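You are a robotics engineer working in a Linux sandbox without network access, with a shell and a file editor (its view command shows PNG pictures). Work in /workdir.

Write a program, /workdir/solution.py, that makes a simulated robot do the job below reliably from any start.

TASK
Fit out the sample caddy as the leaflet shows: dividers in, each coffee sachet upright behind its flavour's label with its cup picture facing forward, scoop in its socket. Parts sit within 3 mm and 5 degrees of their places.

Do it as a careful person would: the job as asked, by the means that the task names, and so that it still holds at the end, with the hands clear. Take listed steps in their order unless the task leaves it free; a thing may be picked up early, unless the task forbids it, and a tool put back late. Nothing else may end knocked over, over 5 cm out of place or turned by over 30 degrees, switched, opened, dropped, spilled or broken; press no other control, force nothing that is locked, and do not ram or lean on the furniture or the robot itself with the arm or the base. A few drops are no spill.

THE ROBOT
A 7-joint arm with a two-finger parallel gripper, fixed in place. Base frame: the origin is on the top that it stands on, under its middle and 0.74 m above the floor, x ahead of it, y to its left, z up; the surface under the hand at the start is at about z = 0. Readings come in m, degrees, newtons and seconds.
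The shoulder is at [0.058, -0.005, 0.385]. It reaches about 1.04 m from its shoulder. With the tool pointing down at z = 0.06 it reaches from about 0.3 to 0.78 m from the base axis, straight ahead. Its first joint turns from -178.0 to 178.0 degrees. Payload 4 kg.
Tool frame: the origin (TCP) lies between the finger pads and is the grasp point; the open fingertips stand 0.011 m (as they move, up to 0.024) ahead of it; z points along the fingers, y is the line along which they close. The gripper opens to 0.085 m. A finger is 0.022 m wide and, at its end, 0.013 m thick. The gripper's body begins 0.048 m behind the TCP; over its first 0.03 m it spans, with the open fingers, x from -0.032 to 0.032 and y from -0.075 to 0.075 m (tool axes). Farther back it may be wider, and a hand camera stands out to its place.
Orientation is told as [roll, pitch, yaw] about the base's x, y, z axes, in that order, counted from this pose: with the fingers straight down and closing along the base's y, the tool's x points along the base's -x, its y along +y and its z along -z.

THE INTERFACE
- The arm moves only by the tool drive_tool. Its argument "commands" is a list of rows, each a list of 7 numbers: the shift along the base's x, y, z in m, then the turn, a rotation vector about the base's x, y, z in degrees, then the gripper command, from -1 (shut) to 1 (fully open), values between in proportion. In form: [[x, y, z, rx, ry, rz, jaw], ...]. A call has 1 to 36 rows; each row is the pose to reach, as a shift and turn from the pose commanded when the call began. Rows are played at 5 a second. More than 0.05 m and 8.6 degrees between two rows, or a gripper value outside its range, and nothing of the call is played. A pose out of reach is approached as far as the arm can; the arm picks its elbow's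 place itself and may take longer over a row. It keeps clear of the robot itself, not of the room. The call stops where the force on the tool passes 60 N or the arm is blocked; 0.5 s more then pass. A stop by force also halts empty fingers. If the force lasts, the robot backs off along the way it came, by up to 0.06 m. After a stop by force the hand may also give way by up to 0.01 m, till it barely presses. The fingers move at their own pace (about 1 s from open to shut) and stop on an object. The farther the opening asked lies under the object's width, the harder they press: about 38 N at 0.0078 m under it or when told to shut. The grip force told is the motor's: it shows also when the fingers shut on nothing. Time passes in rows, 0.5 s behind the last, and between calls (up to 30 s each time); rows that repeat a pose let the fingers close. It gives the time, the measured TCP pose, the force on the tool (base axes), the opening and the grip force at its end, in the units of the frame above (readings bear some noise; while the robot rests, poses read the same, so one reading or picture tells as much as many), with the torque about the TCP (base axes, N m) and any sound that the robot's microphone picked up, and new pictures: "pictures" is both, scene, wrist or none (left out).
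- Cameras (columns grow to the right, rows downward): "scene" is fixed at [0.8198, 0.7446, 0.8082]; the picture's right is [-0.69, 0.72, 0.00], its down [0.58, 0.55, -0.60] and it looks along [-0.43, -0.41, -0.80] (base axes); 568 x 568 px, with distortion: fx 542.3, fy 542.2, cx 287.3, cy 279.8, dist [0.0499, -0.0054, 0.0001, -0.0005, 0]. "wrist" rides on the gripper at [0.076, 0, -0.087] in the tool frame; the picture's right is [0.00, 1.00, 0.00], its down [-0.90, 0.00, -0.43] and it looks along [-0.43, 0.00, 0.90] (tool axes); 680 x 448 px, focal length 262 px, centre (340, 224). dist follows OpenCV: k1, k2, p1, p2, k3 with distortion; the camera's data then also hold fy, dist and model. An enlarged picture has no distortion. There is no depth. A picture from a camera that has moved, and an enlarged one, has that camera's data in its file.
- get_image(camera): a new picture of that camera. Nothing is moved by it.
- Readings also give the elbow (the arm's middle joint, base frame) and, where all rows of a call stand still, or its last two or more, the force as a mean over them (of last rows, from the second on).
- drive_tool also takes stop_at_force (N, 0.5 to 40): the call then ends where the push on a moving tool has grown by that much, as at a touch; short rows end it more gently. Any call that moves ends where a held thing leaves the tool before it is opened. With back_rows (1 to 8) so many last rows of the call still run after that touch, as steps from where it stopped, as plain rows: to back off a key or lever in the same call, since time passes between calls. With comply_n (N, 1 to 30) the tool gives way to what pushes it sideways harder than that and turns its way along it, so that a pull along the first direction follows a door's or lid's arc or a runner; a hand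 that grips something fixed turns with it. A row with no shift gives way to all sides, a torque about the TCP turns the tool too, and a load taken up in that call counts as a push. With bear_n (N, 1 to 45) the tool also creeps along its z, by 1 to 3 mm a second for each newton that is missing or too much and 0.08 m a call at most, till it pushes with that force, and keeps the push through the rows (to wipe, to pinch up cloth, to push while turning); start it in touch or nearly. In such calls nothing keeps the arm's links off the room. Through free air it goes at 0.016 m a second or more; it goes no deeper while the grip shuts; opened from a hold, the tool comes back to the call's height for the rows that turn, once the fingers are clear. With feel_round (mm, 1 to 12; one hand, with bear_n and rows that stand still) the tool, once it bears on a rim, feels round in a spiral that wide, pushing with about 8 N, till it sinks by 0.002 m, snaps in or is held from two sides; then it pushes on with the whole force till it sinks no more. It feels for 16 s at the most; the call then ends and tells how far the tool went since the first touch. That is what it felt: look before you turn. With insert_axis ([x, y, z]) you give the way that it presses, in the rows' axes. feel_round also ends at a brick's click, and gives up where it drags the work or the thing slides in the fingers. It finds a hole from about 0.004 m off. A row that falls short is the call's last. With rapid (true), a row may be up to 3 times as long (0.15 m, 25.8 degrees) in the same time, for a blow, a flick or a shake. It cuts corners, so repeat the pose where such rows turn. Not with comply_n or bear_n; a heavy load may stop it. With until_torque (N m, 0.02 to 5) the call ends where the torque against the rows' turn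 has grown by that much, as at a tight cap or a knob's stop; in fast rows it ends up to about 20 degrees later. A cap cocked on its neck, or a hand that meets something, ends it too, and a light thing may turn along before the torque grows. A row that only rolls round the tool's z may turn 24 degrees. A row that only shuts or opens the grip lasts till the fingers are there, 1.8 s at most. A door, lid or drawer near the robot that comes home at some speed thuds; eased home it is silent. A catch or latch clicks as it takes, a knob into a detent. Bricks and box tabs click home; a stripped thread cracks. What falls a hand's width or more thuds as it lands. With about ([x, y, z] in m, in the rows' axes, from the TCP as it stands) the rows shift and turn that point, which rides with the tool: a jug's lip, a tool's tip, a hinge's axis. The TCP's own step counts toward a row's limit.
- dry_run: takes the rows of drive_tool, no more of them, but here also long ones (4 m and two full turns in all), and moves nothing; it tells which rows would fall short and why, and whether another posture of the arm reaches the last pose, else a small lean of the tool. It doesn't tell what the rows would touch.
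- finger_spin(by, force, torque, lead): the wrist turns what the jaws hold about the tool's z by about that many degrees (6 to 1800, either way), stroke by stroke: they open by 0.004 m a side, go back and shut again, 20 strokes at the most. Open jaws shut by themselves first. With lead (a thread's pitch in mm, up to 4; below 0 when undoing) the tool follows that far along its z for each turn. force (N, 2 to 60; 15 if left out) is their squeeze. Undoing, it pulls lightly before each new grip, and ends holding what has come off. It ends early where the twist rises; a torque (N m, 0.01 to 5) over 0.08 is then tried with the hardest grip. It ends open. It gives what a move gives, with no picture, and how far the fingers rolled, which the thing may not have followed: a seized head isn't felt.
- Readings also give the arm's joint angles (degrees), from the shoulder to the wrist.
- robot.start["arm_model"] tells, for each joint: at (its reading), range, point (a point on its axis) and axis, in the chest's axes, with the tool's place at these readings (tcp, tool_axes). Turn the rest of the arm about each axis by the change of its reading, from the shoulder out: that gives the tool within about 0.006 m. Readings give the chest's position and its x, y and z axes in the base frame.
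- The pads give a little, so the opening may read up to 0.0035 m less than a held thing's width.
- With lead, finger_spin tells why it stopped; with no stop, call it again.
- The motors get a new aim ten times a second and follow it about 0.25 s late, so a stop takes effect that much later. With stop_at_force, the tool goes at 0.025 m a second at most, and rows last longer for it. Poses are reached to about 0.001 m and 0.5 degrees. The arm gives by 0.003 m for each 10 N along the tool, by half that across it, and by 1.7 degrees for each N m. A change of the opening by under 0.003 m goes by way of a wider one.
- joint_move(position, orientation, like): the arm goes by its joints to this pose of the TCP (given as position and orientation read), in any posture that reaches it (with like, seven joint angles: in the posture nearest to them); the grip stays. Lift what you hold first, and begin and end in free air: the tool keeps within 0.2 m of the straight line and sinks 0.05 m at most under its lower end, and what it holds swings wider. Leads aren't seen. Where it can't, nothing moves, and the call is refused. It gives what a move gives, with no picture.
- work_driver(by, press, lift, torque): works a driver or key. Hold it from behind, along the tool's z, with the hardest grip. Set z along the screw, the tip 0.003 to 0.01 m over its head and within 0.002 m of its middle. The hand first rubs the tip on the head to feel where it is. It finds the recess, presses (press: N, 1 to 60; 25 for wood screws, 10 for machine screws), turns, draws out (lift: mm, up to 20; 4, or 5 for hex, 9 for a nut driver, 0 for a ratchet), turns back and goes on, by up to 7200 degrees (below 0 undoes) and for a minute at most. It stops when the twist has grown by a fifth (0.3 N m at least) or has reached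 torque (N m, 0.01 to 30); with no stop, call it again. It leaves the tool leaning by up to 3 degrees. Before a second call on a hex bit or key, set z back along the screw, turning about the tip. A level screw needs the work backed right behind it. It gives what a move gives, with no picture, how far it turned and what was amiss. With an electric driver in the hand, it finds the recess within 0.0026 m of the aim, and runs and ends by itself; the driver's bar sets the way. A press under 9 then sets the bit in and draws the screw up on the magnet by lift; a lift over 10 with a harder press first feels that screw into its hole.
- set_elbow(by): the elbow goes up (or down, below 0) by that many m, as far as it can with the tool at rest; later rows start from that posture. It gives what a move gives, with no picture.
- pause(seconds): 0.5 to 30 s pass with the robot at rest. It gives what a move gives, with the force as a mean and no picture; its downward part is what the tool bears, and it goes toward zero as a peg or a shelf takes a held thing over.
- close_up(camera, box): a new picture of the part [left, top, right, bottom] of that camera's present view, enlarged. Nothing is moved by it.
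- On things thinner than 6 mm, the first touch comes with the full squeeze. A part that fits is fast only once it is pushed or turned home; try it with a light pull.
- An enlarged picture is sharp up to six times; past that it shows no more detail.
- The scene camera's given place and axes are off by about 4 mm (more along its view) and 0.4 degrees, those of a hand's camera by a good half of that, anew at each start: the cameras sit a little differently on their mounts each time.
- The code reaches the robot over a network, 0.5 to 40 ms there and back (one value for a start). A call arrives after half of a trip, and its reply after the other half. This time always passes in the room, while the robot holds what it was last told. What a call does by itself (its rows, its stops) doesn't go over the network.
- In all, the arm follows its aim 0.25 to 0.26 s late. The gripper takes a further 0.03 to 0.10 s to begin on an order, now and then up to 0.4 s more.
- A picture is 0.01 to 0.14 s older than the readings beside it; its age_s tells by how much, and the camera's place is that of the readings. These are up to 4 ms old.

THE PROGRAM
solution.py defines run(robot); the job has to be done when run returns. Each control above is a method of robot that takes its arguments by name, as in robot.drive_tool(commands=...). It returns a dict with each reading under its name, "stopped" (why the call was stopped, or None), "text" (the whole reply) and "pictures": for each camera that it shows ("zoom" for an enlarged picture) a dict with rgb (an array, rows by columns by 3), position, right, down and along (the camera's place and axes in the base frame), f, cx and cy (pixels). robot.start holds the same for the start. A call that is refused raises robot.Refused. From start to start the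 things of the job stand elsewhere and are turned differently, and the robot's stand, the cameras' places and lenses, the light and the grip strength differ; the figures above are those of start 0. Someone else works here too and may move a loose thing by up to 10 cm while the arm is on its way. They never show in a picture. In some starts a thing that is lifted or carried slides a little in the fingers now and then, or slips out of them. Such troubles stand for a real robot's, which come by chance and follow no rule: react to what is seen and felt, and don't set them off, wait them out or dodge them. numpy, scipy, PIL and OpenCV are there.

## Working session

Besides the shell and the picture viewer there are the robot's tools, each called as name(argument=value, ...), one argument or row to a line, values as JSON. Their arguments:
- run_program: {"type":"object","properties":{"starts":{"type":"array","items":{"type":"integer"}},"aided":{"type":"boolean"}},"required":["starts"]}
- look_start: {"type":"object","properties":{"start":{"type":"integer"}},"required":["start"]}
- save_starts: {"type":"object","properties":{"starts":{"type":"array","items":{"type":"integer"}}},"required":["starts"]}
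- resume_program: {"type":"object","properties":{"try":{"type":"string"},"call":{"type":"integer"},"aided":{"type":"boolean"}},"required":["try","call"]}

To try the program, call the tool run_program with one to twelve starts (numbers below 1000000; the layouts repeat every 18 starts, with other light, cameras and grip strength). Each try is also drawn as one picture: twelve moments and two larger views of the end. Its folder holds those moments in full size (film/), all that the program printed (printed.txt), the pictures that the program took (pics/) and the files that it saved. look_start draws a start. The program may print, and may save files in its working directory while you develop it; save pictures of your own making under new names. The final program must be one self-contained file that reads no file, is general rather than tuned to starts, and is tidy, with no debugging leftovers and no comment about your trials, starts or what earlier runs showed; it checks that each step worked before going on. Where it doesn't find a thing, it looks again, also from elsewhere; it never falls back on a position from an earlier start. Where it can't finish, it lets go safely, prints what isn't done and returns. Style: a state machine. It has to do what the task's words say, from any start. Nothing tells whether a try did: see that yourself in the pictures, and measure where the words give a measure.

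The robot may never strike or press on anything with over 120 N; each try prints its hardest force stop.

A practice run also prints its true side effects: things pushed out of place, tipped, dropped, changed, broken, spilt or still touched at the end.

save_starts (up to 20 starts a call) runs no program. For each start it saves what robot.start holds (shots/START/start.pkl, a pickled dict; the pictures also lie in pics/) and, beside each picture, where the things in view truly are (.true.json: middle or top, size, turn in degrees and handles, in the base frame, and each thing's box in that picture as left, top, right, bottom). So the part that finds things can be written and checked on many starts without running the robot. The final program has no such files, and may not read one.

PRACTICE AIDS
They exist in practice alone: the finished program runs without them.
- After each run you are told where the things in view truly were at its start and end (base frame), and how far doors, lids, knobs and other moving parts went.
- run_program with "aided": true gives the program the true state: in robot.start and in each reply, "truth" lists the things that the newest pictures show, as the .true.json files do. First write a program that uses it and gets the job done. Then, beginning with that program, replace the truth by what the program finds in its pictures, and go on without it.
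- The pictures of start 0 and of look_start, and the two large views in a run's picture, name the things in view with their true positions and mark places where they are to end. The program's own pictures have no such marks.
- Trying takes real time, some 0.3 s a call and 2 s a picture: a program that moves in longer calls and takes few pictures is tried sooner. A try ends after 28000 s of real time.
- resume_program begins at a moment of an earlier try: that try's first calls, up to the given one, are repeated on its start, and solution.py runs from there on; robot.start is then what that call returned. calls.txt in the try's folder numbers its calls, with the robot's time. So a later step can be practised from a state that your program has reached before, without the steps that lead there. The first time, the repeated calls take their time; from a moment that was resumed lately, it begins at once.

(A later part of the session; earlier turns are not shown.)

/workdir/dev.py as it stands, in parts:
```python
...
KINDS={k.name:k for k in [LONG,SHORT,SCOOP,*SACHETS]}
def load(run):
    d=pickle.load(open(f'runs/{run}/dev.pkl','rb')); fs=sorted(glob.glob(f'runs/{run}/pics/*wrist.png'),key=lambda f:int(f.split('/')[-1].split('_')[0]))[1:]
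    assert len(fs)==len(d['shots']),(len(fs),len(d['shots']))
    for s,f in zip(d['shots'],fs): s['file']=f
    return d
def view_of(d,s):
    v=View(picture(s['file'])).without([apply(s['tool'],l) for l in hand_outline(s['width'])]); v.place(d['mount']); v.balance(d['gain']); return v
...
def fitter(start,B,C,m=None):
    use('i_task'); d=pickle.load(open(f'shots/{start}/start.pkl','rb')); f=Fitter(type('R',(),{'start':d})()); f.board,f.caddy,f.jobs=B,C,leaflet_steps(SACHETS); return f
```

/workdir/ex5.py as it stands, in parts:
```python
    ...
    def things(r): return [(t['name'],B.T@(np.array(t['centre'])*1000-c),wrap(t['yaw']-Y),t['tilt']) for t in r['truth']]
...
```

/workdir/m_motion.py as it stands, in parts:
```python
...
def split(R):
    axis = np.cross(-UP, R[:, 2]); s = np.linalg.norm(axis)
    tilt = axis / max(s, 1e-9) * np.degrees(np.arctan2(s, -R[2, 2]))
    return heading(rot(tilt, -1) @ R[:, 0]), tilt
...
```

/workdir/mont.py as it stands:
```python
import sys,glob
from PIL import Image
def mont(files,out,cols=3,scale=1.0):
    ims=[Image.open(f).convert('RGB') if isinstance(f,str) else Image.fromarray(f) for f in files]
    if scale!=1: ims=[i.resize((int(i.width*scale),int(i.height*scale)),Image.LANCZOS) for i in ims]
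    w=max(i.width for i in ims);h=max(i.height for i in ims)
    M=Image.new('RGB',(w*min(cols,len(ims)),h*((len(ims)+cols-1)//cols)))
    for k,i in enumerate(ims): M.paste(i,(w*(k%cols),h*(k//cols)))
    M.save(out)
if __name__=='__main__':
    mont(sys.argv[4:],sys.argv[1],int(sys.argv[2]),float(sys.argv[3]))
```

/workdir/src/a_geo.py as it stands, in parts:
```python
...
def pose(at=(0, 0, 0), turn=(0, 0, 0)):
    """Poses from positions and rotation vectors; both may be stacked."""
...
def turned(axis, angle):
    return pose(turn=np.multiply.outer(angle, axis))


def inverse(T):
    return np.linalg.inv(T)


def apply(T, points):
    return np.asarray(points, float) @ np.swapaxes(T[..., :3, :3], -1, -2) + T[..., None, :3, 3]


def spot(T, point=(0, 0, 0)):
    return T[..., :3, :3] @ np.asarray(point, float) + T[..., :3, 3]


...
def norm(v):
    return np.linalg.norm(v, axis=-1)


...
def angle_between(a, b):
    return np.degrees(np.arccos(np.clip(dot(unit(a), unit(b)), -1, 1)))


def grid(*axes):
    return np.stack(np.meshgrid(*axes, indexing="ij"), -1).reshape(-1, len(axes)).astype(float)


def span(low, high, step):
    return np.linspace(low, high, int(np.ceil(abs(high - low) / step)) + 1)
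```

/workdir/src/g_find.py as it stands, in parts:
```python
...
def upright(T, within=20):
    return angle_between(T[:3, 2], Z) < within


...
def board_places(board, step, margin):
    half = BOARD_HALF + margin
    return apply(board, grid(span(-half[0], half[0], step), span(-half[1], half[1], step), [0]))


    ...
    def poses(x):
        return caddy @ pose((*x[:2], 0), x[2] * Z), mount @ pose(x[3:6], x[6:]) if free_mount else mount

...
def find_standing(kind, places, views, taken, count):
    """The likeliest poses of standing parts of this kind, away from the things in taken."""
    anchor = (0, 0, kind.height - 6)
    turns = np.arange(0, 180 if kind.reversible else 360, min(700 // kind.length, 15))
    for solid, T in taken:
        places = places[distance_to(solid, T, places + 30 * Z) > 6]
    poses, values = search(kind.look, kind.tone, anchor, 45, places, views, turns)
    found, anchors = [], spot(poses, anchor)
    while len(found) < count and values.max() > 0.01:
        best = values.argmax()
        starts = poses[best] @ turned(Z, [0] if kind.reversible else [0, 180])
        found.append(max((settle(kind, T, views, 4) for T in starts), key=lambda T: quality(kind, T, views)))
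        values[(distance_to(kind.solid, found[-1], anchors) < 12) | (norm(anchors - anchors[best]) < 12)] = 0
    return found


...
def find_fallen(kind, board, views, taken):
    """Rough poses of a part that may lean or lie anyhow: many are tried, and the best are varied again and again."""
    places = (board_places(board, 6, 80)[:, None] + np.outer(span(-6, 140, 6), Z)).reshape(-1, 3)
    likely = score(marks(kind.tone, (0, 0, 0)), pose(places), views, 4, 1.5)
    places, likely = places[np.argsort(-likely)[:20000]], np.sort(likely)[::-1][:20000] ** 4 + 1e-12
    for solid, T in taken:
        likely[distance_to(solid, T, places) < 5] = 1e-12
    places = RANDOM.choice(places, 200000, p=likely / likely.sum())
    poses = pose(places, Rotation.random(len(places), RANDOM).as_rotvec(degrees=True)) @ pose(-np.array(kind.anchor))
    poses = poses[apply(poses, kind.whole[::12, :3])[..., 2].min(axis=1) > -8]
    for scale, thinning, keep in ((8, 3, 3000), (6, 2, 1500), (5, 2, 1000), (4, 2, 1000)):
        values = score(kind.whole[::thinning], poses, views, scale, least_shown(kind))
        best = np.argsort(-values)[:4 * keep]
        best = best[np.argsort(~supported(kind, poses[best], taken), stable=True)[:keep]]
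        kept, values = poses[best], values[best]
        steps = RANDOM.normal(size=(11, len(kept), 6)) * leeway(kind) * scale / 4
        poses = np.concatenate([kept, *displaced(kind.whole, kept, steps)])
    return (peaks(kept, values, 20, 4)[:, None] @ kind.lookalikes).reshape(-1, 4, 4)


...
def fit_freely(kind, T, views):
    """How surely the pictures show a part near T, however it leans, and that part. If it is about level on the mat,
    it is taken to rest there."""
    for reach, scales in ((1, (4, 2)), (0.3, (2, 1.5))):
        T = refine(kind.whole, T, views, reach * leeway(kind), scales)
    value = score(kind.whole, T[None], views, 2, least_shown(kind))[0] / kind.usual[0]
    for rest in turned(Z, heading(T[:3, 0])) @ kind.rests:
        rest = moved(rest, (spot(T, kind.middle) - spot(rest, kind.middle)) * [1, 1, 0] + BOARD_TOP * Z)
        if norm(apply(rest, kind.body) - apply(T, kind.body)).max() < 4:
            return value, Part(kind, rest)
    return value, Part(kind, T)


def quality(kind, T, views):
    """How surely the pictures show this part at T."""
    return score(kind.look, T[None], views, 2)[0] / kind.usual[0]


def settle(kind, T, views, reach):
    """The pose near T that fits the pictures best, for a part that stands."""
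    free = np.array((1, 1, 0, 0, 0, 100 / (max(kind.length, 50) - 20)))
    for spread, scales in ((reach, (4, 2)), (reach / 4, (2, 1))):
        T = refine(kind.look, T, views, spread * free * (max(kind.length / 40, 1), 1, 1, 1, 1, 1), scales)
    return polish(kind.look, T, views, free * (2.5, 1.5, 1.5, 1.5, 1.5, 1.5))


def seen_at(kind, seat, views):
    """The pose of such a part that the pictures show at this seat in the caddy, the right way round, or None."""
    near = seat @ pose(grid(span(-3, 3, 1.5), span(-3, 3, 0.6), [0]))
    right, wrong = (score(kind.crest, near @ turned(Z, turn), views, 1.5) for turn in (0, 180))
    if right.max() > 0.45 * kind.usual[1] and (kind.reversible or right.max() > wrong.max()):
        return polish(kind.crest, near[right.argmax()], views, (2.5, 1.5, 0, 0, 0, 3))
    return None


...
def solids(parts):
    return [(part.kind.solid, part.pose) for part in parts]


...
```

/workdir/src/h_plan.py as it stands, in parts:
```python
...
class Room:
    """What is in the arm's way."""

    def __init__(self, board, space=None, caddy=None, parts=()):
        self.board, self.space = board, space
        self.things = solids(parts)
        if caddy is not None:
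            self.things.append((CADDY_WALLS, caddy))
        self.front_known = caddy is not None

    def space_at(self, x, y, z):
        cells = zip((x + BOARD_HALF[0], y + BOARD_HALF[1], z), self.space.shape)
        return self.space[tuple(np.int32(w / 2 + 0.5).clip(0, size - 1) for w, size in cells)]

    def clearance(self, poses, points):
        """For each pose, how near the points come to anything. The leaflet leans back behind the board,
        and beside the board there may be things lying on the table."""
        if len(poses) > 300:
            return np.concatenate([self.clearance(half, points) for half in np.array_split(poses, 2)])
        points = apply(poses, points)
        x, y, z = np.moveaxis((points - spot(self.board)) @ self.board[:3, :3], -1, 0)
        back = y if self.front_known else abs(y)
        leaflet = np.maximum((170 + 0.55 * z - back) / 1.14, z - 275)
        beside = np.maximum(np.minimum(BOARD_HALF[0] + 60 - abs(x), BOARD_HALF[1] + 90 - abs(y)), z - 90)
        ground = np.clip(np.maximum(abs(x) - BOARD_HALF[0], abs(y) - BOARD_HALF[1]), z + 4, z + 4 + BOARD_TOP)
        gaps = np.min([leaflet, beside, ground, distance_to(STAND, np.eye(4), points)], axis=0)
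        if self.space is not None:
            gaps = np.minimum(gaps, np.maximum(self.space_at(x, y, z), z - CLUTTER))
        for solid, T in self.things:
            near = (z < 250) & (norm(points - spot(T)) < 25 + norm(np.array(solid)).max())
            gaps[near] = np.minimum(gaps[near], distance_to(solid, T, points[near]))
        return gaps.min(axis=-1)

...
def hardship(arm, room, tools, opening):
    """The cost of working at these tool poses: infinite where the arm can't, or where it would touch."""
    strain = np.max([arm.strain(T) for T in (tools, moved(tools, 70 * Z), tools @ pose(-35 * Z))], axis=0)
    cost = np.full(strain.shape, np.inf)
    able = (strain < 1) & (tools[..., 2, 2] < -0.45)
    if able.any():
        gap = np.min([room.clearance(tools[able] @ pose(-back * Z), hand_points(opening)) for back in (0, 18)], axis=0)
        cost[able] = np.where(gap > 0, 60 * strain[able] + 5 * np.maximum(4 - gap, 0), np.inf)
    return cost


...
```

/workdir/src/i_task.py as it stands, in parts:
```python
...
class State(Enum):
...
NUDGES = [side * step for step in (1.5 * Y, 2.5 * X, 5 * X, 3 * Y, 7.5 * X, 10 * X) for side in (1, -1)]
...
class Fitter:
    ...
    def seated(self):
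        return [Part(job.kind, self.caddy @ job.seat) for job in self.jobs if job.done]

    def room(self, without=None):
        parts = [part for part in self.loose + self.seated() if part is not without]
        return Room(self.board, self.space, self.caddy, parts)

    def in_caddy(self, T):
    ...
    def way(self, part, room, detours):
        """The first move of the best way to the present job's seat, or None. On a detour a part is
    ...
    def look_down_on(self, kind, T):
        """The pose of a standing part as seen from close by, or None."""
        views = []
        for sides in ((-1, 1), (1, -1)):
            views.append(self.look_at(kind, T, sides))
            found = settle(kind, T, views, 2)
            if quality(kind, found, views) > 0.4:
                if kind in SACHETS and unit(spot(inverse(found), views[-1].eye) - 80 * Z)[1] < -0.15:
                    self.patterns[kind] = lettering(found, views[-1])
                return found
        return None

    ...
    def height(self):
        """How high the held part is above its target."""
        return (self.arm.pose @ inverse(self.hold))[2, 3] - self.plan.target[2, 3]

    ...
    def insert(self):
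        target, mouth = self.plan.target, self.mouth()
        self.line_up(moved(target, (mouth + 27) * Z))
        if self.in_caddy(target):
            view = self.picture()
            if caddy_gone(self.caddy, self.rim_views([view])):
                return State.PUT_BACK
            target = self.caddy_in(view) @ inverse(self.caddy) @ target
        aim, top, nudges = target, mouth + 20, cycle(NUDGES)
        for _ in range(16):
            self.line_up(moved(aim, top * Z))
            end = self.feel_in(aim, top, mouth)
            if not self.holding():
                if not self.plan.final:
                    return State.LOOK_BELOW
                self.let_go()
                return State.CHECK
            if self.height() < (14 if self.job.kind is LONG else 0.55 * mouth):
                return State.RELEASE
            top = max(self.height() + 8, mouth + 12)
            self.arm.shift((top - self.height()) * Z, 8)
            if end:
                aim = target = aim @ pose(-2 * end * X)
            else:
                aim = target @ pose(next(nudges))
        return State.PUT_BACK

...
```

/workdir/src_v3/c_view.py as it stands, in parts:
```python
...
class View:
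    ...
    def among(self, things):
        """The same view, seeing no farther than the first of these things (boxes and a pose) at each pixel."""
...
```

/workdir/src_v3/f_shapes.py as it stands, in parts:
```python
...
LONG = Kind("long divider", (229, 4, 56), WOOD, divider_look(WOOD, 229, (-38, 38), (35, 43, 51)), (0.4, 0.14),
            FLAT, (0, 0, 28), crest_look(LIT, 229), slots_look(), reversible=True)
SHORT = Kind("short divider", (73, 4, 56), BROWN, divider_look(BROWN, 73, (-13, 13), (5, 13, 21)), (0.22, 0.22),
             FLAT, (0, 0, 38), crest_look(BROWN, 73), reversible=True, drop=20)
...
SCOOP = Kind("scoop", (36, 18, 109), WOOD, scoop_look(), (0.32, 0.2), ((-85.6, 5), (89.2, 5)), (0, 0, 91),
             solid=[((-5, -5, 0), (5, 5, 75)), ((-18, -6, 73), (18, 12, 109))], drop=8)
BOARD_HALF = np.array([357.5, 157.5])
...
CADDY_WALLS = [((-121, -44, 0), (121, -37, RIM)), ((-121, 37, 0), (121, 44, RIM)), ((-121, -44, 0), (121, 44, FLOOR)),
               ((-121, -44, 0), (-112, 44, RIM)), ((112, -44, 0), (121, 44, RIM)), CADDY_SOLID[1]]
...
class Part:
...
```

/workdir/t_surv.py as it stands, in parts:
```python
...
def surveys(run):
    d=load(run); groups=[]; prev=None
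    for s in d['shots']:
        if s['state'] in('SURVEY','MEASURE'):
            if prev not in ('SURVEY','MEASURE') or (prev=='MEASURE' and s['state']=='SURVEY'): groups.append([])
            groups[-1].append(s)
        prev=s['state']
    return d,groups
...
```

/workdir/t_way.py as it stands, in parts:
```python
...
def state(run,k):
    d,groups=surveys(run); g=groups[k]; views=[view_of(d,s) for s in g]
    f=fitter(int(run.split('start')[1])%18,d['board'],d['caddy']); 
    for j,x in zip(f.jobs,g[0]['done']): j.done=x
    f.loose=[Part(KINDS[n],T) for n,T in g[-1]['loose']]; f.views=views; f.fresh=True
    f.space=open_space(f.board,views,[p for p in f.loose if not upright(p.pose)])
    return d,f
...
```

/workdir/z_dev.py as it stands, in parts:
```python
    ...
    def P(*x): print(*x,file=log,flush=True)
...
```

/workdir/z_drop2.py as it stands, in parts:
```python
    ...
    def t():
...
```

```bash
cd /workdir && cat > t_bank.py <<'E'
# collect first-survey states with really fallen parts
exec(open('t_way.py').read().rsplit("if __name__",1)[0])
bank=[]
for p in sorted(glob.glob('runs/03[0-9]_*/dev.pkl')+glob.glob('runs/029_*/dev.pkl')):
    run=p.split('/')[1]
    try: d,groups=surveys(run)
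    except Exception as e: print(run,e); continue
    seen=[]
    for k,g in enumerate(groups):
        if 'loose' not in g[-1]: continue
        truth=[t for s in g for t in s['truth']]
        for i,(n,T) in enumerate(g[-1]['loose']):
            kind=KINDS[n]; c=spot(T,kind.middle)
            if upright(T,3) or any(norm(c-o)<25 for o in seen): continue
            if not any(n in t['name'] and norm(1000*np.array(t['centre'])-c)<8 for t in truth): continue
            seen.append(c); _,f=state(run,k)
            bank.append(dict(run=run,k=k,i=i,board=f.board,caddy=f.caddy,loose=g[-1]['loose'],done=g[0]['done'],space=f.space.astype('f2')))
            print(run,k,n,spot(inverse(f.board),c).round(),round(angle_between(T[:3,2],Z)),flush=True)
pickle.dump(bank,open('bank.pkl','wb'))
E
python3 t_bank.py
```

```text
<function run at 0x7fa3bcaa0b80> 1 long divider [  4. 118.  17.] 90
Traceback (most recent call last):
  File "/workdir/t_bank.py", line 16, in <module>
    seen.append(c); _,f=state(run,k)
                        ~~~~~^^^^^^^
  File "<string>", line 3, in state
  File "<string>", line 3, in surveys
  File "<string>", line 35, in load
FileNotFoundError: [Errno 2] No such file or directory: 'runs/<function run at 0x7fa3bcaa0b80>/dev.pkl'
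```

```bash
cd /workdir && sed -i 's/run=p.split/rn=p.split/; s/surveys(run)/surveys(rn)/; s/print(run,/print(rn,/g; s/state(run,k)/state(rn,k)/; s/run=run,/run=rn,/' t_bank.py && python3 t_bank.py
```

```text
031_start114 1 long divider [  4. 118.  17.] 90
031_start114 2 long divider [-67. -90.  61.] 89
031_start115 2 long divider [  0. 102.  27.] 23
031_start116 3 short divider [-176.  -68.   99.] 20
031_start117 1 long divider [-0. 19.  2.] 90
032_start118 3 vanilla nut sachet [222.  70.  26.] 93
032_start118 4 chocolate sachet [-212.   -9.   26.] 94
032_start118 6 vanilla nut sachet [ 211. -193.   -2.] 99
032_start118 9 scoop [304.  -6.  25.] 111
032_start119 0 scoop [284. -49.   7.] 91
032_start120 1 short divider [-274.   55.    3.] 60
032_start120 3 medium roast sachet [-145.   43.   23.] 91
032_start120 4 vanilla nut sachet [190. -42.  46.] 67
032_start120 6 vanilla nut sachet [197. -29.  26.] 92
032_start120 10 scoop [311. -33.  75.] 20
032_start121 1 short divider [-308.  -64.   16.] 90
```

```bash
cd /workdir && cat > t_ways.py <<'E'
exec(open('dev.py').read())
from multiprocessing import Pool
BOARDS=[(410,360,180),(360,360,180),(310,310,180),(509,0,135),(438,71,135),(360,440,90)]
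bank=pickle.load(open('bank.pkl','rb')); F=fitter(0,np.eye(4),np.eye(4))
def one(b):
    out=[]; t=time.time()
    for x,y,a in BOARDS:
        B=pose((x,y,8),a*Z); M=B@inverse(b['board']); f=F; f.board,f.caddy=B,M@b['caddy']; f.space=b['space'].astype('f4')
        for j,dn in zip(f.jobs,b['done']): j.done=dn
        f.loose=[Part(KINDS[n],M@T) for n,T in b['loose']]; p=f.loose[b['i']]; f.job=[j for j in f.jobs if j.kind is p.kind and not j.done][0]
        f.racks=[Part(p.kind,B@pose((-305,yy,0),90*Z)) for yy in (70,-70)] if p.kind is SHORT else [Part(p.kind,B@pose((0,yy,0))) for yy in (65,115)]
        w=f.way(p,f.room(p),2); out.append('---' if not w else '%3d'%w.cost)
    return '%s %-5s %-16s %3d: %s t%.0f'%(b['run'][-3:],p.kind.name[:5],spot(inverse(B)@p.pose,p.kind.middle).round().astype(int).tolist(),angle_between(p.pose[:3,2],Z),' '.join(out),time.time()-t)
if __name__=='__main__':
    with Pool(2) as P:
        for r in P.imap(one,[b for b in bank if len(sys.argv)<2 or any(a in b['loose'][b['i']][0] for a in sys.argv[1:])]): print(r,flush=True)
E
sed -i 's/(tools\[..., 2, 2\] < -0.45)/(tools[..., 2, 2] < -0.25)/' src/h_plan.py; OMP_NUM_THREADS=1 OPENBLAS_NUM_THREADS=1 timeout 560 python3 t_ways.py
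```

```text
114 long  [4, 118, 17]      90: 257 291 297 297 --- --- t3
114 long  [-67, -90, 61]    89: 284 296 263 268 267 --- t5
115 long  [0, 102, 27]      22: --- --- --- --- --- --- t6
116 short [-176, -68, 99]   20:  55  20  20  20  17  14 t1
117 long  [0, 19, 2]        89: --- --- --- --- --- --- t6
118 vanil [222, 70, 26]     92: 288 324 --- 382 441 211 t62
118 choco [-212, -9, 26]    93: --- 212 142 --- 162 167 t19
118 vanil [211, -193, -2]   99: 318 343 396 366 461 432 t82
118 scoop [304, -6, 25]    111: 332 312 311 345 324 364 t235
119 scoop [284, -49, 7]     90: --- --- --- --- --- --- t56
120 short [-274, 55, 3]     59: 262 223 206 242 223 --- t15
120 mediu [-145, 43, 23]    90: --- --- --- --- --- --- t3
120 vanil [190, -42, 46]    66: 260 260 299 290 341 347 t137
120 vanil [197, -29, 26]    91: 191 246 306 193 347 190 t39
120 scoop [311, -33, 75]    20:  72  63  56  73  49  25 t0
121 short [-308, -64, 16]   90: 229 204 217 225 227 246 t39
```

```bash
cd /workdir && cat > t_x.py <<'E'
exec(open('dev.py').read())
for rn in ('032_start118','032_start120'):
    d=load(rn); S=d['shots']; i=0
    while i<len(S)-3:
        g=S[i:i+4]
        if all(s['state']=='AIM' for s in g) and not upright(g[0]['part'][1],1):
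            kind=KINDS[g[0]['part'][0]]; views=[view_of(d,s).among([(CADDY_WALLS,d['caddy'])]) for s in g]; out=[]
            for rep in range(2):
              for T in g[0]['part'][1]@kind.lookalikes:
                v,p=fit_freely(kind,T,views); c=spot(p.pose,(0,3*(kind is SCOOP),kind.height/2)); t=min([t for t in g[0]['truth'] if kind.name in t['name']],key=lambda t:norm(1000*np.array(t['centre'])-c))
                out.append('%.2f tilt %.1f/%d err %.1f'%(v,angle_between(p.pose[:3,2],Z),t['tilt'],norm(1000*np.array(t['centre'])-c)))
            print(g[0]['n'],kind.name[:5],' | '.join(out)); i+=4
        else: i+=1
E
python3 t_x.py
```

```text
563 vanil 2.44 tilt 92.5/93 err 0.6 | 0.66 tilt 83.5/93 err 5.3 | 2.44 tilt 92.5/93 err 0.6 | 0.66 tilt 83.6/93 err 5.2
585 vanil 2.66 tilt 92.0/93 err 1.1 | 0.65 tilt 85.2/93 err 6.0 | 2.66 tilt 92.0/93 err 1.1 | 0.65 tilt 85.2/93 err 6.0
693 choco 2.28 tilt 94.0/94 err 1.0 | 0.30 tilt 92.6/94 err 9.2 | 2.28 tilt 93.9/94 err 1.0 | 0.30 tilt 92.7/94 err 9.2
960 scoop 1.36 tilt 110.8/110 err 1.4 | 1.32 tilt 105.7/110 err 10.4 | 1.35 tilt 110.8/110 err 1.5 | 1.32 tilt 105.9/110 err 10.5
983 scoop 1.63 tilt 85.6/85 err 1.1 | 1.63 tilt 79.6/85 err 12.3 | 1.63 tilt 85.6/85 err 1.1 | 1.63 tilt 79.6/85 err 12.3
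1114 scoop 0.77 tilt 4.9/0 err 3.6 | 0.58 tilt 8.5/0 err 14.1 | 0.77 tilt 3.9/0 err 3.0 | 0.59 tilt 8.8/0 err 14.3
159 short 2.21 tilt 90.0/90 err 0.8 | 3.30 tilt 90.0/90 err 0.6 | 2.21 tilt 90.0/90 err 0.8 | 3.30 tilt 90.0/90 err 0.6
182 short 4.30 tilt 90.0/90 err 0.7 | 2.94 tilt 90.0/90 err 0.7 | 4.31 tilt 90.0/90 err 0.7 | 2.94 tilt 90.0/90 err 0.7
609 scoop 1.04 tilt 21.2/19 err 1.6 | 0.87 tilt 26.8/19 err 11.8 | 1.04 tilt 21.1/19 err 1.6 | 0.87 tilt 26.6/19 err 11.8
```

```bash
cd /workdir && python3 - <<'E'
def sub(f,a,b):
    s=open(f).read(); assert s.count(a)==1,(f,a,s.count(a)); open(f,'w').write(s.replace(a,b))
sub('src/g_find.py','''    it is taken to rest there."""''','''    it is taken to rest there, which makes it surer."""''')
sub('src/g_find.py','''            return value, Part(kind, rest)''','''            return 1.15 * value, Part(kind, rest)''')
sub('src/g_find.py','''        best = values.argmax()
        starts = poses[best] @ turned(Z, [0] if kind.reversible else [0, 180])
        found.append(max((settle(kind, T, views, 4) for T in starts), key=lambda T: quality(kind, T, views)))
''','''        best = values.argmax()
        found.append(settle_either_way(kind, poses[best], views, 4))
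''')
sub('src/g_find.py','''def seen_at(''','''def settle_either_way(kind, T, views, reach):
    starts = T @ turned(Z, [0] if kind.reversible else [0, 180])
    return max((settle(kind, T, views, reach) for T in starts), key=lambda T: quality(kind, T, views))


def seen_at(''')
sub('src/g_find.py','''    places = (board_places(board, 6, 80)[:, None] + np.outer(span(-6, 140, 6), Z)).reshape(-1, 3)
''','''    (x, y), margin = BOARD_HALF, 110
    places = apply(board, grid(span(-x - margin, x + margin, 6), span(-y - margin, y + 20, 6), span(-6, 140, 6)))
''')
sub('src/i_task.py','''            found = settle(kind, T, views, 2)
''','''            found = settle_either_way(kind, T, views, 2)
''')
sub('src/i_task.py','''        aim, top, nudges = target, mouth + 20, cycle(NUDGES)
''','''        aim, top, nudges = target, mouth + 20, cycle(NUDGES)
        enough = 14 if self.job.kind is LONG else max(0.55 * mouth, mouth - 20)
''')
sub('src/i_task.py','''            if self.height() < (14 if self.job.kind is LONG else 0.55 * mouth):
                return State.RELEASE
''','''            if self.height() < enough:
                return State.RELEASE
            enough = max(enough, self.height() - 0.55 * mouth)       # the part may have slid down in the fingers
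''')
sub('src/i_task.py','''            if end:
                aim = target''','''            if end and self.plan.final:
                aim = target''')
sub('src/h_plan.py','BOARD_HALF[0] + 60 - abs(x), BOARD_HALF[1] + 90 - abs(y)','BOARD_HALF[0] + 60 - abs(x), BOARD_HALF[1] + 90 - abs(y)')
E
cat > t_x.py <<'E'
exec(open('dev.py').read())
from multiprocessing import Pool
def one(rn):
    d=load(rn); out=[]; prev=None
    for s in d['shots']:
        if s['state']=='AIM' and upright(s['part'][1],1) and not KINDS[s['part'][0]].reversible:
            kind=KINDS[s['part'][0]]; v=[view_of(d,s)]; T=s['part'][1]
            q=[quality(kind,settle(kind,t,v,2),v) for t in T@turned(Z,[0,180])]; out.append((kind.name[:3],*np.round(q,2).tolist()))
    out.sort(key=lambda o:o[1]/max(o[2],.01)); return rn,len(out),out[:3]
if __name__=='__main__':
    with Pool(2) as P:
        for r in P.imap(one,[p.split('/')[1] for p in sorted(glob.glob('runs/02[26]_*/dev.pkl')+glob.glob('runs/032_*/dev.pkl'))]): print(*r,flush=True)
E
OMP_NUM_THREADS=1 python3 t_x.py
```

```text
multiprocessing.pool.RemoteTraceback: 
"""
Traceback (most recent call last):
  File "/workdir/t_x.py", line 4, in one
    d=load(rn); out=[]; prev=None
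  File "<string>", line 36, in load
AssertionError: (0, 54)
"""

The above exception was the direct cause of the following exception:

Traceback (most recent call last):
  File "/workdir/t_x.py", line 12, in <module>
    for r in P.imap(one,[p.split('/')[1] for p in sorted(glob.glob('runs/02[26]_*/dev.pkl')+glob.glob('runs/032_*/dev.pkl'))]): print(*r,flush=True)
             ~~~~~~^^^^^^^^^^^^^^^^^^^^^^^^^^^^^^^^^^^^^^^^^^^^^^^^^^^^^^^^^^^^^^^^^^^^^^^^^^^^^^^^^^^^^^^^^^^^^^^^^^^^^^^^^^^
AssertionError: (0, 54)
```

View /workdir/start0/pics/000_scene.png

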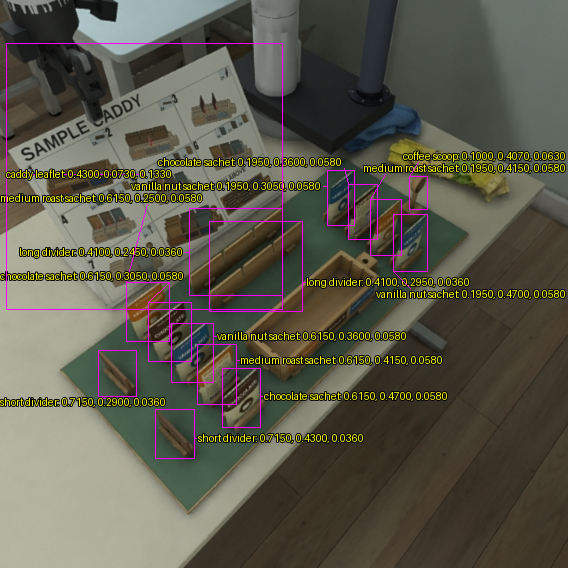

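```bash
cd /workdir && python3 - <<'E'
def sub(f,a,b):
    s=open(f).read(); assert s.count(a)==1,(f,a,s.count(a)); open(f,'w').write(s.replace(a,b))
sub('src/h_plan.py','''    """What is in the arm's way."""

    def __init__(self, board, space=None, caddy=None, parts=()):
        self.board, self.space = board, space
        self.things = solids(parts)
        if caddy is not None:
            self.things.append((CADDY_WALLS, caddy))
        self.front_known = caddy is not None
''','''    """What is in the arm's way while it handles a part."""

    def __init__(self, board, space, caddy, parts, handled):
        self.board, self.space = board, space
        self.things = solids(part for part in parts if part is not handled)
        self.front_known = caddy is not None
        if self.front_known:
            self.things.append((CADDY_WALLS, caddy))
        self.bounds = BOARD_HALF + (60, 90)
        if handled:
            self.bounds = np.maximum(self.bounds, abs(spot(inverse(board) @ handled.pose, handled.kind.middle)[:2]) + 80)
''')
sub('src/h_plan.py','BOARD_HALF[0] + 60 - abs(x), BOARD_HALF[1] + 90 - abs(y)','self.bounds[0] - abs(x), self.bounds[1] - abs(y)')
sub('src/i_task.py','''    def room(self, without=None):
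        parts = [part for part in self.loose + self.seated() if part is not without]
        return Room(self.board, self.space, self.caddy, parts)
''','''    def room(self, handled=None):
        return Room(self.board, self.space, self.caddy, self.loose + self.seated(), handled)
''')
E
sed -i "s|runs/02\[26\]_|runs/026_|" t_x.py; OMP_NUM_THREADS=1 python3 t_x.py; bash dev.sh
```

```text
026_start63 10 [('cho', 1.01, 1.35), ('cho', 0.81, 0.93), ('sco', 0.83, 0.52)]
026_start64 10 [('sco', 0.72, 0.58), ('cho', 1.62, 0.66), ('cho', 0.91, 0.37)]
026_start65 10 [('cho', 1.46, 1.82), ('cho', 1.36, 1.49), ('sco', 0.66, 0.38)]
026_start69 0 []
026_start70 10 [('cho', 1.4, 1.71), ('cho', 1.27, 1.51), ('sco', 0.72, 0.57)]
026_start77 10 [('cho', 1.45, 1.62), ('cho', 1.29, 1.23), ('van', 1.17, 0.97)]
032_start118 13 [('sco', 0.51, 0.54), ('sco', 0.71, 0.54), ('cho', 3.43, 1.72)]
032_start119 0 []
032_start120 12 [('van', 0.13, 0.17), ('cho', 0.77, 0.97), ('sco', 0.85, 0.56)]
032_start121 0 []
1663 /workdir/solution.py
```

```bash
cd /workdir && python3 - <<'E'
def sub(f,a,b):
    s=open(f).read(); assert s.count(a)==1,(f,a,s.count(a)); open(f,'w').write(s.replace(a,b))
sub('src/g_find.py','''        best = values.argmax()
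        found.append(settle_either_way(kind, poses[best], views, 4))
''','''        best = values.argmax()
        starts = poses[best] @ turned(Z, [0] if kind.reversible else [0, 180])
        found.append(max((settle(kind, T, views, 4) for T in starts), key=lambda T: quality(kind, T, views)))
''')
sub('src/g_find.py','''def settle_either_way(kind, T, views, reach):
    starts = T @ turned(Z, [0] if kind.reversible else [0, 180])
    return max((settle(kind, T, views, reach) for T in starts), key=lambda T: quality(kind, T, views))


''','')
sub('src/i_task.py','settle_either_way(','settle(')
E
bash dev.sh; df -h /workdir | tail -1; python3 -c "print([(s,s%18) for s in (131,137,122,123,124,125)])"
```

```text
1659 /workdir/solution.py
/dev/vda        252G  2.8G   79G   4% /
[(131, 5), (137, 11), (122, 14), (123, 15), (124, 16), (125, 17)]
```

run_program(
  starts=[131,137,122,123,124,125],
  aided=true,
)

```text
start 131: the program ran to its end; ended at 1231 s after 529 calls; force stops 0; side effects: none; picture: runs/033_start131/film.png
truly, at the start (base frame, m): long divider middle [0.36, 0.295, 0.036], turned 180.0 degrees; long divider middle [0.36, 0.245, 0.036], turned 180.0 degrees; short divider middle [0.665, 0.43, 0.036], turned -90.0 degrees; short divider middle [0.665, 0.29, 0.036], turned -90.0 degrees; medium roast sachet middle [0.565, 0.25, 0.058], turned 180.0 degrees; medium roast sachet middle [0.145, 0.415, 0.058], turned 180.0 degrees; medium roast sachet middle [0.565, 0.415, 0.058], turned 0.0 degrees; chocolate sachet middle [0.565, 0.47, 0.058], turned 180.0 degrees; chocolate sachet middle [0.145, 0.36, 0.058], turned 0.0 degrees; chocolate sachet middle [0.565, 0.305, 0.058], turned 180.0 degrees; vanilla nut sachet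 middle [0.565, 0.36, 0.058], turned 180.0 degrees; vanilla nut sachet middle [0.145, 0.305, 0.058], turned 180.0 degrees; vanilla nut sachet middle [0.145, 0.47, 0.058], turned 180.0 degrees; coffee scoop middle [0.077, 0.429, 0.017], turned -174.0 degrees; caddy leaflet middle [0.349, -0.02, 0.133], turned -179.0 degrees; caddy board middle [0.36, 0.36, 0.019], turned 180.0 degrees
truly, at the end (base frame, m): long divider middle [0.365, 0.422, 0.042], turned -180.0 degrees; long divider middle [0.365, 0.448, 0.042], turned -180.0 degrees; short divider middle [0.327, 0.435, 0.042], turned 90.0 degrees; short divider middle [0.403, 0.436, 0.042], turned -90.0 degrees; medium roast sachet middle [0.44, 0.435, 0.064], turned -180.0 degrees; medium roast sachet middle [0.442, 0.41, 0.064], turned 180.0 degrees; medium roast sachet middle [0.44, 0.462, 0.064], turned 180.0 degrees; chocolate sachet middle [0.366, 0.436, 0.064], turned 180.0 degrees; chocolate sachet middle [0.366, 0.461, 0.064], turned 180.0 degrees; chocolate sachet middle [0.365, 0.409, 0.064], turned -180.0 degrees; vanilla nut sachet middle [0.29, 0.409, 0.064], turned 180.0 degrees; vanilla nut sachet middle [0.289, 0.463, 0.064], turned 179.0 degrees; vanilla nut sachet middle [0.288, 0.436, 0.064], turned 180.0 degrees; coffee scoop middle [0.228, 0.432, 0.069], turned 180.0 degrees; sample caddy middle [0.348, 0.435, 0.034], turned -180.0 degrees; caddy board middle [0.36, 0.36, 0.019], turned 180.0 degrees

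start 137: the program ran to its end; ended at 725 s after 402 calls; force stops 0; side effects: none; picture: runs/033_start137/film.png
truly, at the start (base frame, m): long divider middle [0.295, 0.44, 0.036], turned 90.0 degrees; long divider middle [0.245, 0.44, 0.036], turned 90.0 degrees; short divider middle [0.43, 0.135, 0.036], turned -180.0 degrees; short divider middle [0.29, 0.135, 0.036], turned -180.0 degrees; medium roast sachet middle [0.25, 0.235, 0.058], turned 90.0 degrees; medium roast sachet middle [0.415, 0.655, 0.058], turned 90.0 degrees; medium roast sachet middle [0.415, 0.235, 0.058], turned -90.0 degrees; chocolate sachet middle [0.47, 0.235, 0.058], turned 90.0 degrees; chocolate sachet middle [0.36, 0.655, 0.058], turned -90.0 degrees; chocolate sachet middle [0.305, 0.235, 0.058], turned 90.0 degrees; vanilla nut sachet middle [0.36, 0.235, 0.058], turned 90.0 degrees; vanilla nut sachet middle [0.305, 0.655, 0.058], turned 90.0 degrees; vanilla nut sachet middle [0.47, 0.655, 0.058], turned 90.0 degrees; coffee scoop middle [0.409, 0.725, 0.017], turned -78.0 degrees
truly, at the end (base frame, m): long divider middle [0.422, 0.436, 0.042], turned 90.0 degrees; long divider middle [0.448, 0.436, 0.042], turned 90.0 degrees; short divider middle [0.435, 0.474, 0.042], turned -180.0 degrees; short divider middle [0.435, 0.398, 0.042], turned -180.0 degrees; medium roast sachet middle [0.41, 0.361, 0.064], turned 90.0 degrees; medium roast sachet middle [0.46, 0.359, 0.064], turned 90.0 degrees; medium roast sachet middle [0.434, 0.361, 0.064], turned 90.0 degrees; chocolate sachet middle [0.41, 0.436, 0.064], turned 90.0 degrees; chocolate sachet middle [0.461, 0.435, 0.064], turned 90.0 degrees; chocolate sachet middle [0.436, 0.436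, 0.064], turned 90.0 degrees; vanilla nut sachet middle [0.435, 0.51, 0.064], turned 90.0 degrees; vanilla nut sachet middle [0.409, 0.511, 0.064], turned 90.0 degrees; vanilla nut sachet middle [0.461, 0.511, 0.064], turned 90.0 degrees; coffee scoop middle [0.409, 0.725, 0.017], turned -78.0 degrees; sample caddy middle [0.435, 0.451, 0.034], turned 90.0 degrees; caddy board middle [0.36, 0.44, 0.019], turned 90.0 degrees

start 122: the program ran to its end; ended at 583 s after 328 calls; force stops 0; side effects: none; picture: runs/033_start122/film.png
truly, at the start (base frame, m): long divider middle [0.295, 0.44, 0.036], turned 90.0 degrees; long divider middle [0.245, 0.44, 0.036], turned 90.0 degrees; short divider middle [0.43, 0.135, 0.036], turned -180.0 degrees; short divider middle [0.29, 0.135, 0.036], turned -180.0 degrees; medium roast sachet middle [0.25, 0.235, 0.058], turned 90.0 degrees; medium roast sachet middle [0.415, 0.655, 0.058], turned 90.0 degrees; medium roast sachet middle [0.415, 0.235, 0.058], turned -90.0 degrees; chocolate sachet middle [0.47, 0.235, 0.058], turned 90.0 degrees; chocolate sachet middle [0.36, 0.655, 0.058], turned -90.0 degrees; chocolate sachet middle [0.305, 0.235, 0.058], turned 90.0 degrees; vanilla nut sachet middle [0.36, 0.235, 0.058], turned 90.0 degrees; vanilla nut sachet middle [0.305, 0.655, 0.058], turned 90.0 degrees; vanilla nut sachet middle [0.47, 0.655, 0.058], turned 90.0 degrees; coffee scoop middle [0.407, 0.75, 0.063], turned 90.0 degrees; sample caddy middle [0.435, 0.451, 0.034], turned 90.0 degrees; caddy board middle [0.36, 0.44, 0.019], turned 90.0 degrees
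truly, at the end (base frame, m): long divider middle [0.422, 0.436, 0.042], turned 90.0 degrees; long divider middle [0.448, 0.435, 0.042], turned 90.0 degrees; short divider middle [0.435, 0.473, 0.042], turned 179.0 degrees; short divider middle [0.435, 0.397, 0.042], turned 180.0 degrees; medium roast sachet middle [0.436, 0.36, 0.064], turned 90.0 degrees; medium roast sachet middle [0.462, 0.36, 0.064], turned 90.0 degrees; medium roast sachet middle [0.41, 0.359, 0.064], turned 90.0 degrees; chocolate sachet middle [0.41, 0.437, 0.064], turned 90.0 degrees; chocolate sachet middle [0.462, 0.435, 0.064], turned 90.0 degrees; chocolate sachet middle [0.436, 0.435, 0.064], turned 91.0 degrees; vanilla nut sachet middle [0.436, 0.512, 0.064], turned 90.0 degrees; vanilla nut sachet middle [0.41, 0.512, 0.064], turned 90.0 degrees; vanilla nut sachet middle [0.462, 0.511, 0.064], turned 90.0 degrees; coffee scoop middle [0.431, 0.573, 0.069], turned 90.0 degrees; sample caddy middle [0.435, 0.451, 0.034], turned 90.0 degrees; caddy board middle [0.36, 0.44, 0.019], turned 90.0 degrees

start 123: the program ran to its end; ended at 565 s after 318 calls; force stops 0; side effects: none; picture: runs/033_start123/film.png
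truly, at the start (base frame, m): long divider middle [0.295, 0.44, 0.036], turned 90.0 degrees; long divider middle [0.245, 0.44, 0.036], turned 90.0 degrees; short divider middle [0.43, 0.135, 0.036], turned -180.0 degrees; short divider middle [0.29, 0.135, 0.036], turned -180.0 degrees; medium roast sachet middle [0.25, 0.235, 0.058], turned 90.0 degrees; medium roast sachet middle [0.415, 0.655, 0.058], turned 90.0 degrees; medium roast sachet middle [0.415, 0.235, 0.058], turned -90.0 degrees; chocolate sachet middle [0.47, 0.235, 0.058], turned 90.0 degrees; chocolate sachet middle [0.36, 0.655, 0.058], turned -90.0 degrees; chocolate sachet middle [0.305, 0.235, 0.058], turned 90.0 degrees; vanilla nut sachet middle [0.36, 0.235, 0.058], turned 90.0 degrees; vanilla nut sachet middle [0.305, 0.655, 0.058], turned 90.0 degrees; vanilla nut sachet middle [0.47, 0.655, 0.058], turned 90.0 degrees; coffee scoop middle [0.407, 0.75, 0.063], turned 90.0 degrees; sample caddy middle [0.435, 0.451, 0.034], turned 90.0 degrees; caddy board middle [0.36, 0.44, 0.019], turned 90.0 degrees
truly, at the end (base frame, m): long divider middle [0.448, 0.434, 0.042], turned 90.0 degrees; long divider middle [0.422, 0.434, 0.042], turned 90.0 degrees; short divider middle [0.435, 0.473, 0.042], turned -180.0 degrees; short divider middle [0.435, 0.397, 0.042], turned -180.0 degrees; medium roast sachet middle [0.435, 0.359, 0.064], turned 90.0 degrees; medium roast sachet middle [0.462, 0.359, 0.064], turned 90.0 degrees; medium roast sachet middle [0.409, 0.357, 0.064], turned 90.0 degrees; chocolate sachet middle [0.409, 0.435, 0.064], turned 90.0 degrees; chocolate sachet middle [0.463, 0.434, 0.064], turned 90.0 degrees; chocolate sachet middle [0.437, 0.436, 0.064], turned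 90.0 degrees; vanilla nut sachet middle [0.435, 0.512, 0.064], turned 90.0 degrees; vanilla nut sachet middle [0.41, 0.511, 0.064], turned 90.0 degrees; vanilla nut sachet middle [0.462, 0.511, 0.064], turned 90.0 degrees; coffee scoop middle [0.432, 0.572, 0.069], turned 90.0 degrees; sample caddy middle [0.435, 0.451, 0.034], turned 90.0 degrees; caddy board middle [0.36, 0.44, 0.019], turned 90.0 degrees

start 124: the program ran to its end; ended at 594 s after 328 calls; force stops 0; side effects: none; picture: runs/033_start124/film.png
truly, at the start (base frame, m): long divider middle [0.295, 0.44, 0.036], turned 90.0 degrees; long divider middle [0.245, 0.44, 0.036], turned 90.0 degrees; short divider middle [0.43, 0.135, 0.036], turned -180.0 degrees; short divider middle [0.29, 0.135, 0.036], turned -180.0 degrees; medium roast sachet middle [0.25, 0.235, 0.058], turned 90.0 degrees; medium roast sachet middle [0.415, 0.655, 0.058], turned 90.0 degrees; medium roast sachet middle [0.415, 0.235, 0.058], turned -90.0 degrees; chocolate sachet middle [0.47, 0.235, 0.058], turned 90.0 degrees; chocolate sachet middle [0.36, 0.655, 0.058], turned -90.0 degrees; chocolate sachet middle [0.305, 0.235, 0.058], turned 90.0 degrees; vanilla nut sachet middle [0.36, 0.235, 0.058], turned 90.0 degrees; vanilla nut sachet middle [0.305, 0.655, 0.058], turned 90.0 degrees; vanilla nut sachet middle [0.47, 0.655, 0.058], turned 90.0 degrees; coffee scoop middle [0.407, 0.75, 0.063], turned 90.0 degrees
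truly, at the end (base frame, m): long divider middle [0.422, 0.436, 0.042], turned 90.0 degrees; long divider middle [0.448, 0.436, 0.042], turned 90.0 degrees; short divider middle [0.435, 0.474, 0.042], turned -180.0 degrees; short divider middle [0.435, 0.398, 0.042], turned -180.0 degrees; medium roast sachet middle [0.41, 0.361, 0.064], turned 90.0 degrees; medium roast sachet middle [0.462, 0.359, 0.064], turned 90.0 degrees; medium roast sachet middle [0.436, 0.36, 0.064], turned 90.0 degrees; chocolate sachet middle [0.41, 0.436, 0.064], turned 90.0 degrees; chocolate sachet middle [0.462, 0.435, 0.064], turned 90.0 degrees; chocolate sachet middle [0.435, 0.435, 0.064], turned 90.0 degrees; vanilla nut sachet middle [0.436, 0.511, 0.064], turned 90.0 degrees; vanilla nut sachet middle [0.409, 0.512, 0.064], turned 90.0 degrees; vanilla nut sachet middle [0.462, 0.511, 0.064], turned 90.0 degrees; coffee scoop middle [0.432, 0.573, 0.069], turned 90.0 degrees; sample caddy middle [0.435, 0.451, 0.034], turned 90.0 degrees; caddy board middle [0.36, 0.44, 0.019], turned 90.0 degrees

start 125: the program ran to its end; ended at 557 s after 319 calls; force stops 0; side effects: none; picture: runs/033_start125/film.png
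truly, at the start (base frame, m): long divider middle [0.295, 0.44, 0.036], turned 90.0 degrees; long divider middle [0.245, 0.44, 0.036], turned 90.0 degrees; short divider middle [0.43, 0.135, 0.036], turned -180.0 degrees; short divider middle [0.29, 0.135, 0.036], turned -180.0 degrees; medium roast sachet middle [0.25, 0.235, 0.058], turned 90.0 degrees; medium roast sachet middle [0.415, 0.655, 0.058], turned 90.0 degrees; medium roast sachet middle [0.415, 0.235, 0.058], turned -90.0 degrees; chocolate sachet middle [0.47, 0.235, 0.058], turned 90.0 degrees; chocolate sachet middle [0.36, 0.655, 0.058], turned -90.0 degrees; chocolate sachet middle [0.305, 0.235, 0.058], turned 90.0 degrees; vanilla nut sachet middle [0.36, 0.235, 0.058], turned 90.0 degrees; vanilla nut sachet middle [0.305, 0.655, 0.058], turned 90.0 degrees; vanilla nut sachet middle [0.47, 0.655, 0.058], turned 90.0 degrees; coffee scoop middle [0.407, 0.75, 0.063], turned 90.0 degrees
truly, at the end (base frame, m): long divider middle [0.422, 0.436, 0.042], turned 90.0 degrees; long divider middle [0.448, 0.435, 0.042], turned 90.0 degrees; short divider middle [0.435, 0.473, 0.042], turned 179.0 degrees; short divider middle [0.435, 0.397, 0.042], turned 179.0 degrees; medium roast sachet middle [0.409, 0.359, 0.064], turned 90.0 degrees; medium roast sachet middle [0.461, 0.36, 0.064], turned 91.0 degrees; medium roast sachet middle [0.435, 0.357, 0.064], turned 90.0 degrees; chocolate sachet middle [0.409, 0.435, 0.064], turned 90.0 degrees; chocolate sachet middle [0.461, 0.434, 0.064], turned 90.0 degrees; chocolate sachet middle [0.436, 0.435, 0.064], turned 90.0 degrees; vanilla nut sachet middle [0.435, 0.511, 0.064], turned 90.0 degrees; vanilla nut sachet middle [0.409, 0.511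, 0.064], turned 91.0 degrees; vanilla nut sachet middle [0.461, 0.511, 0.064], turned 90.0 degrees; coffee scoop middle [0.431, 0.571, 0.069], turned 91.0 degrees; sample caddy middle [0.435, 0.451, 0.034], turned 90.0 degrees; caddy board middle [0.36, 0.44, 0.019], turned 90.0 degrees
```

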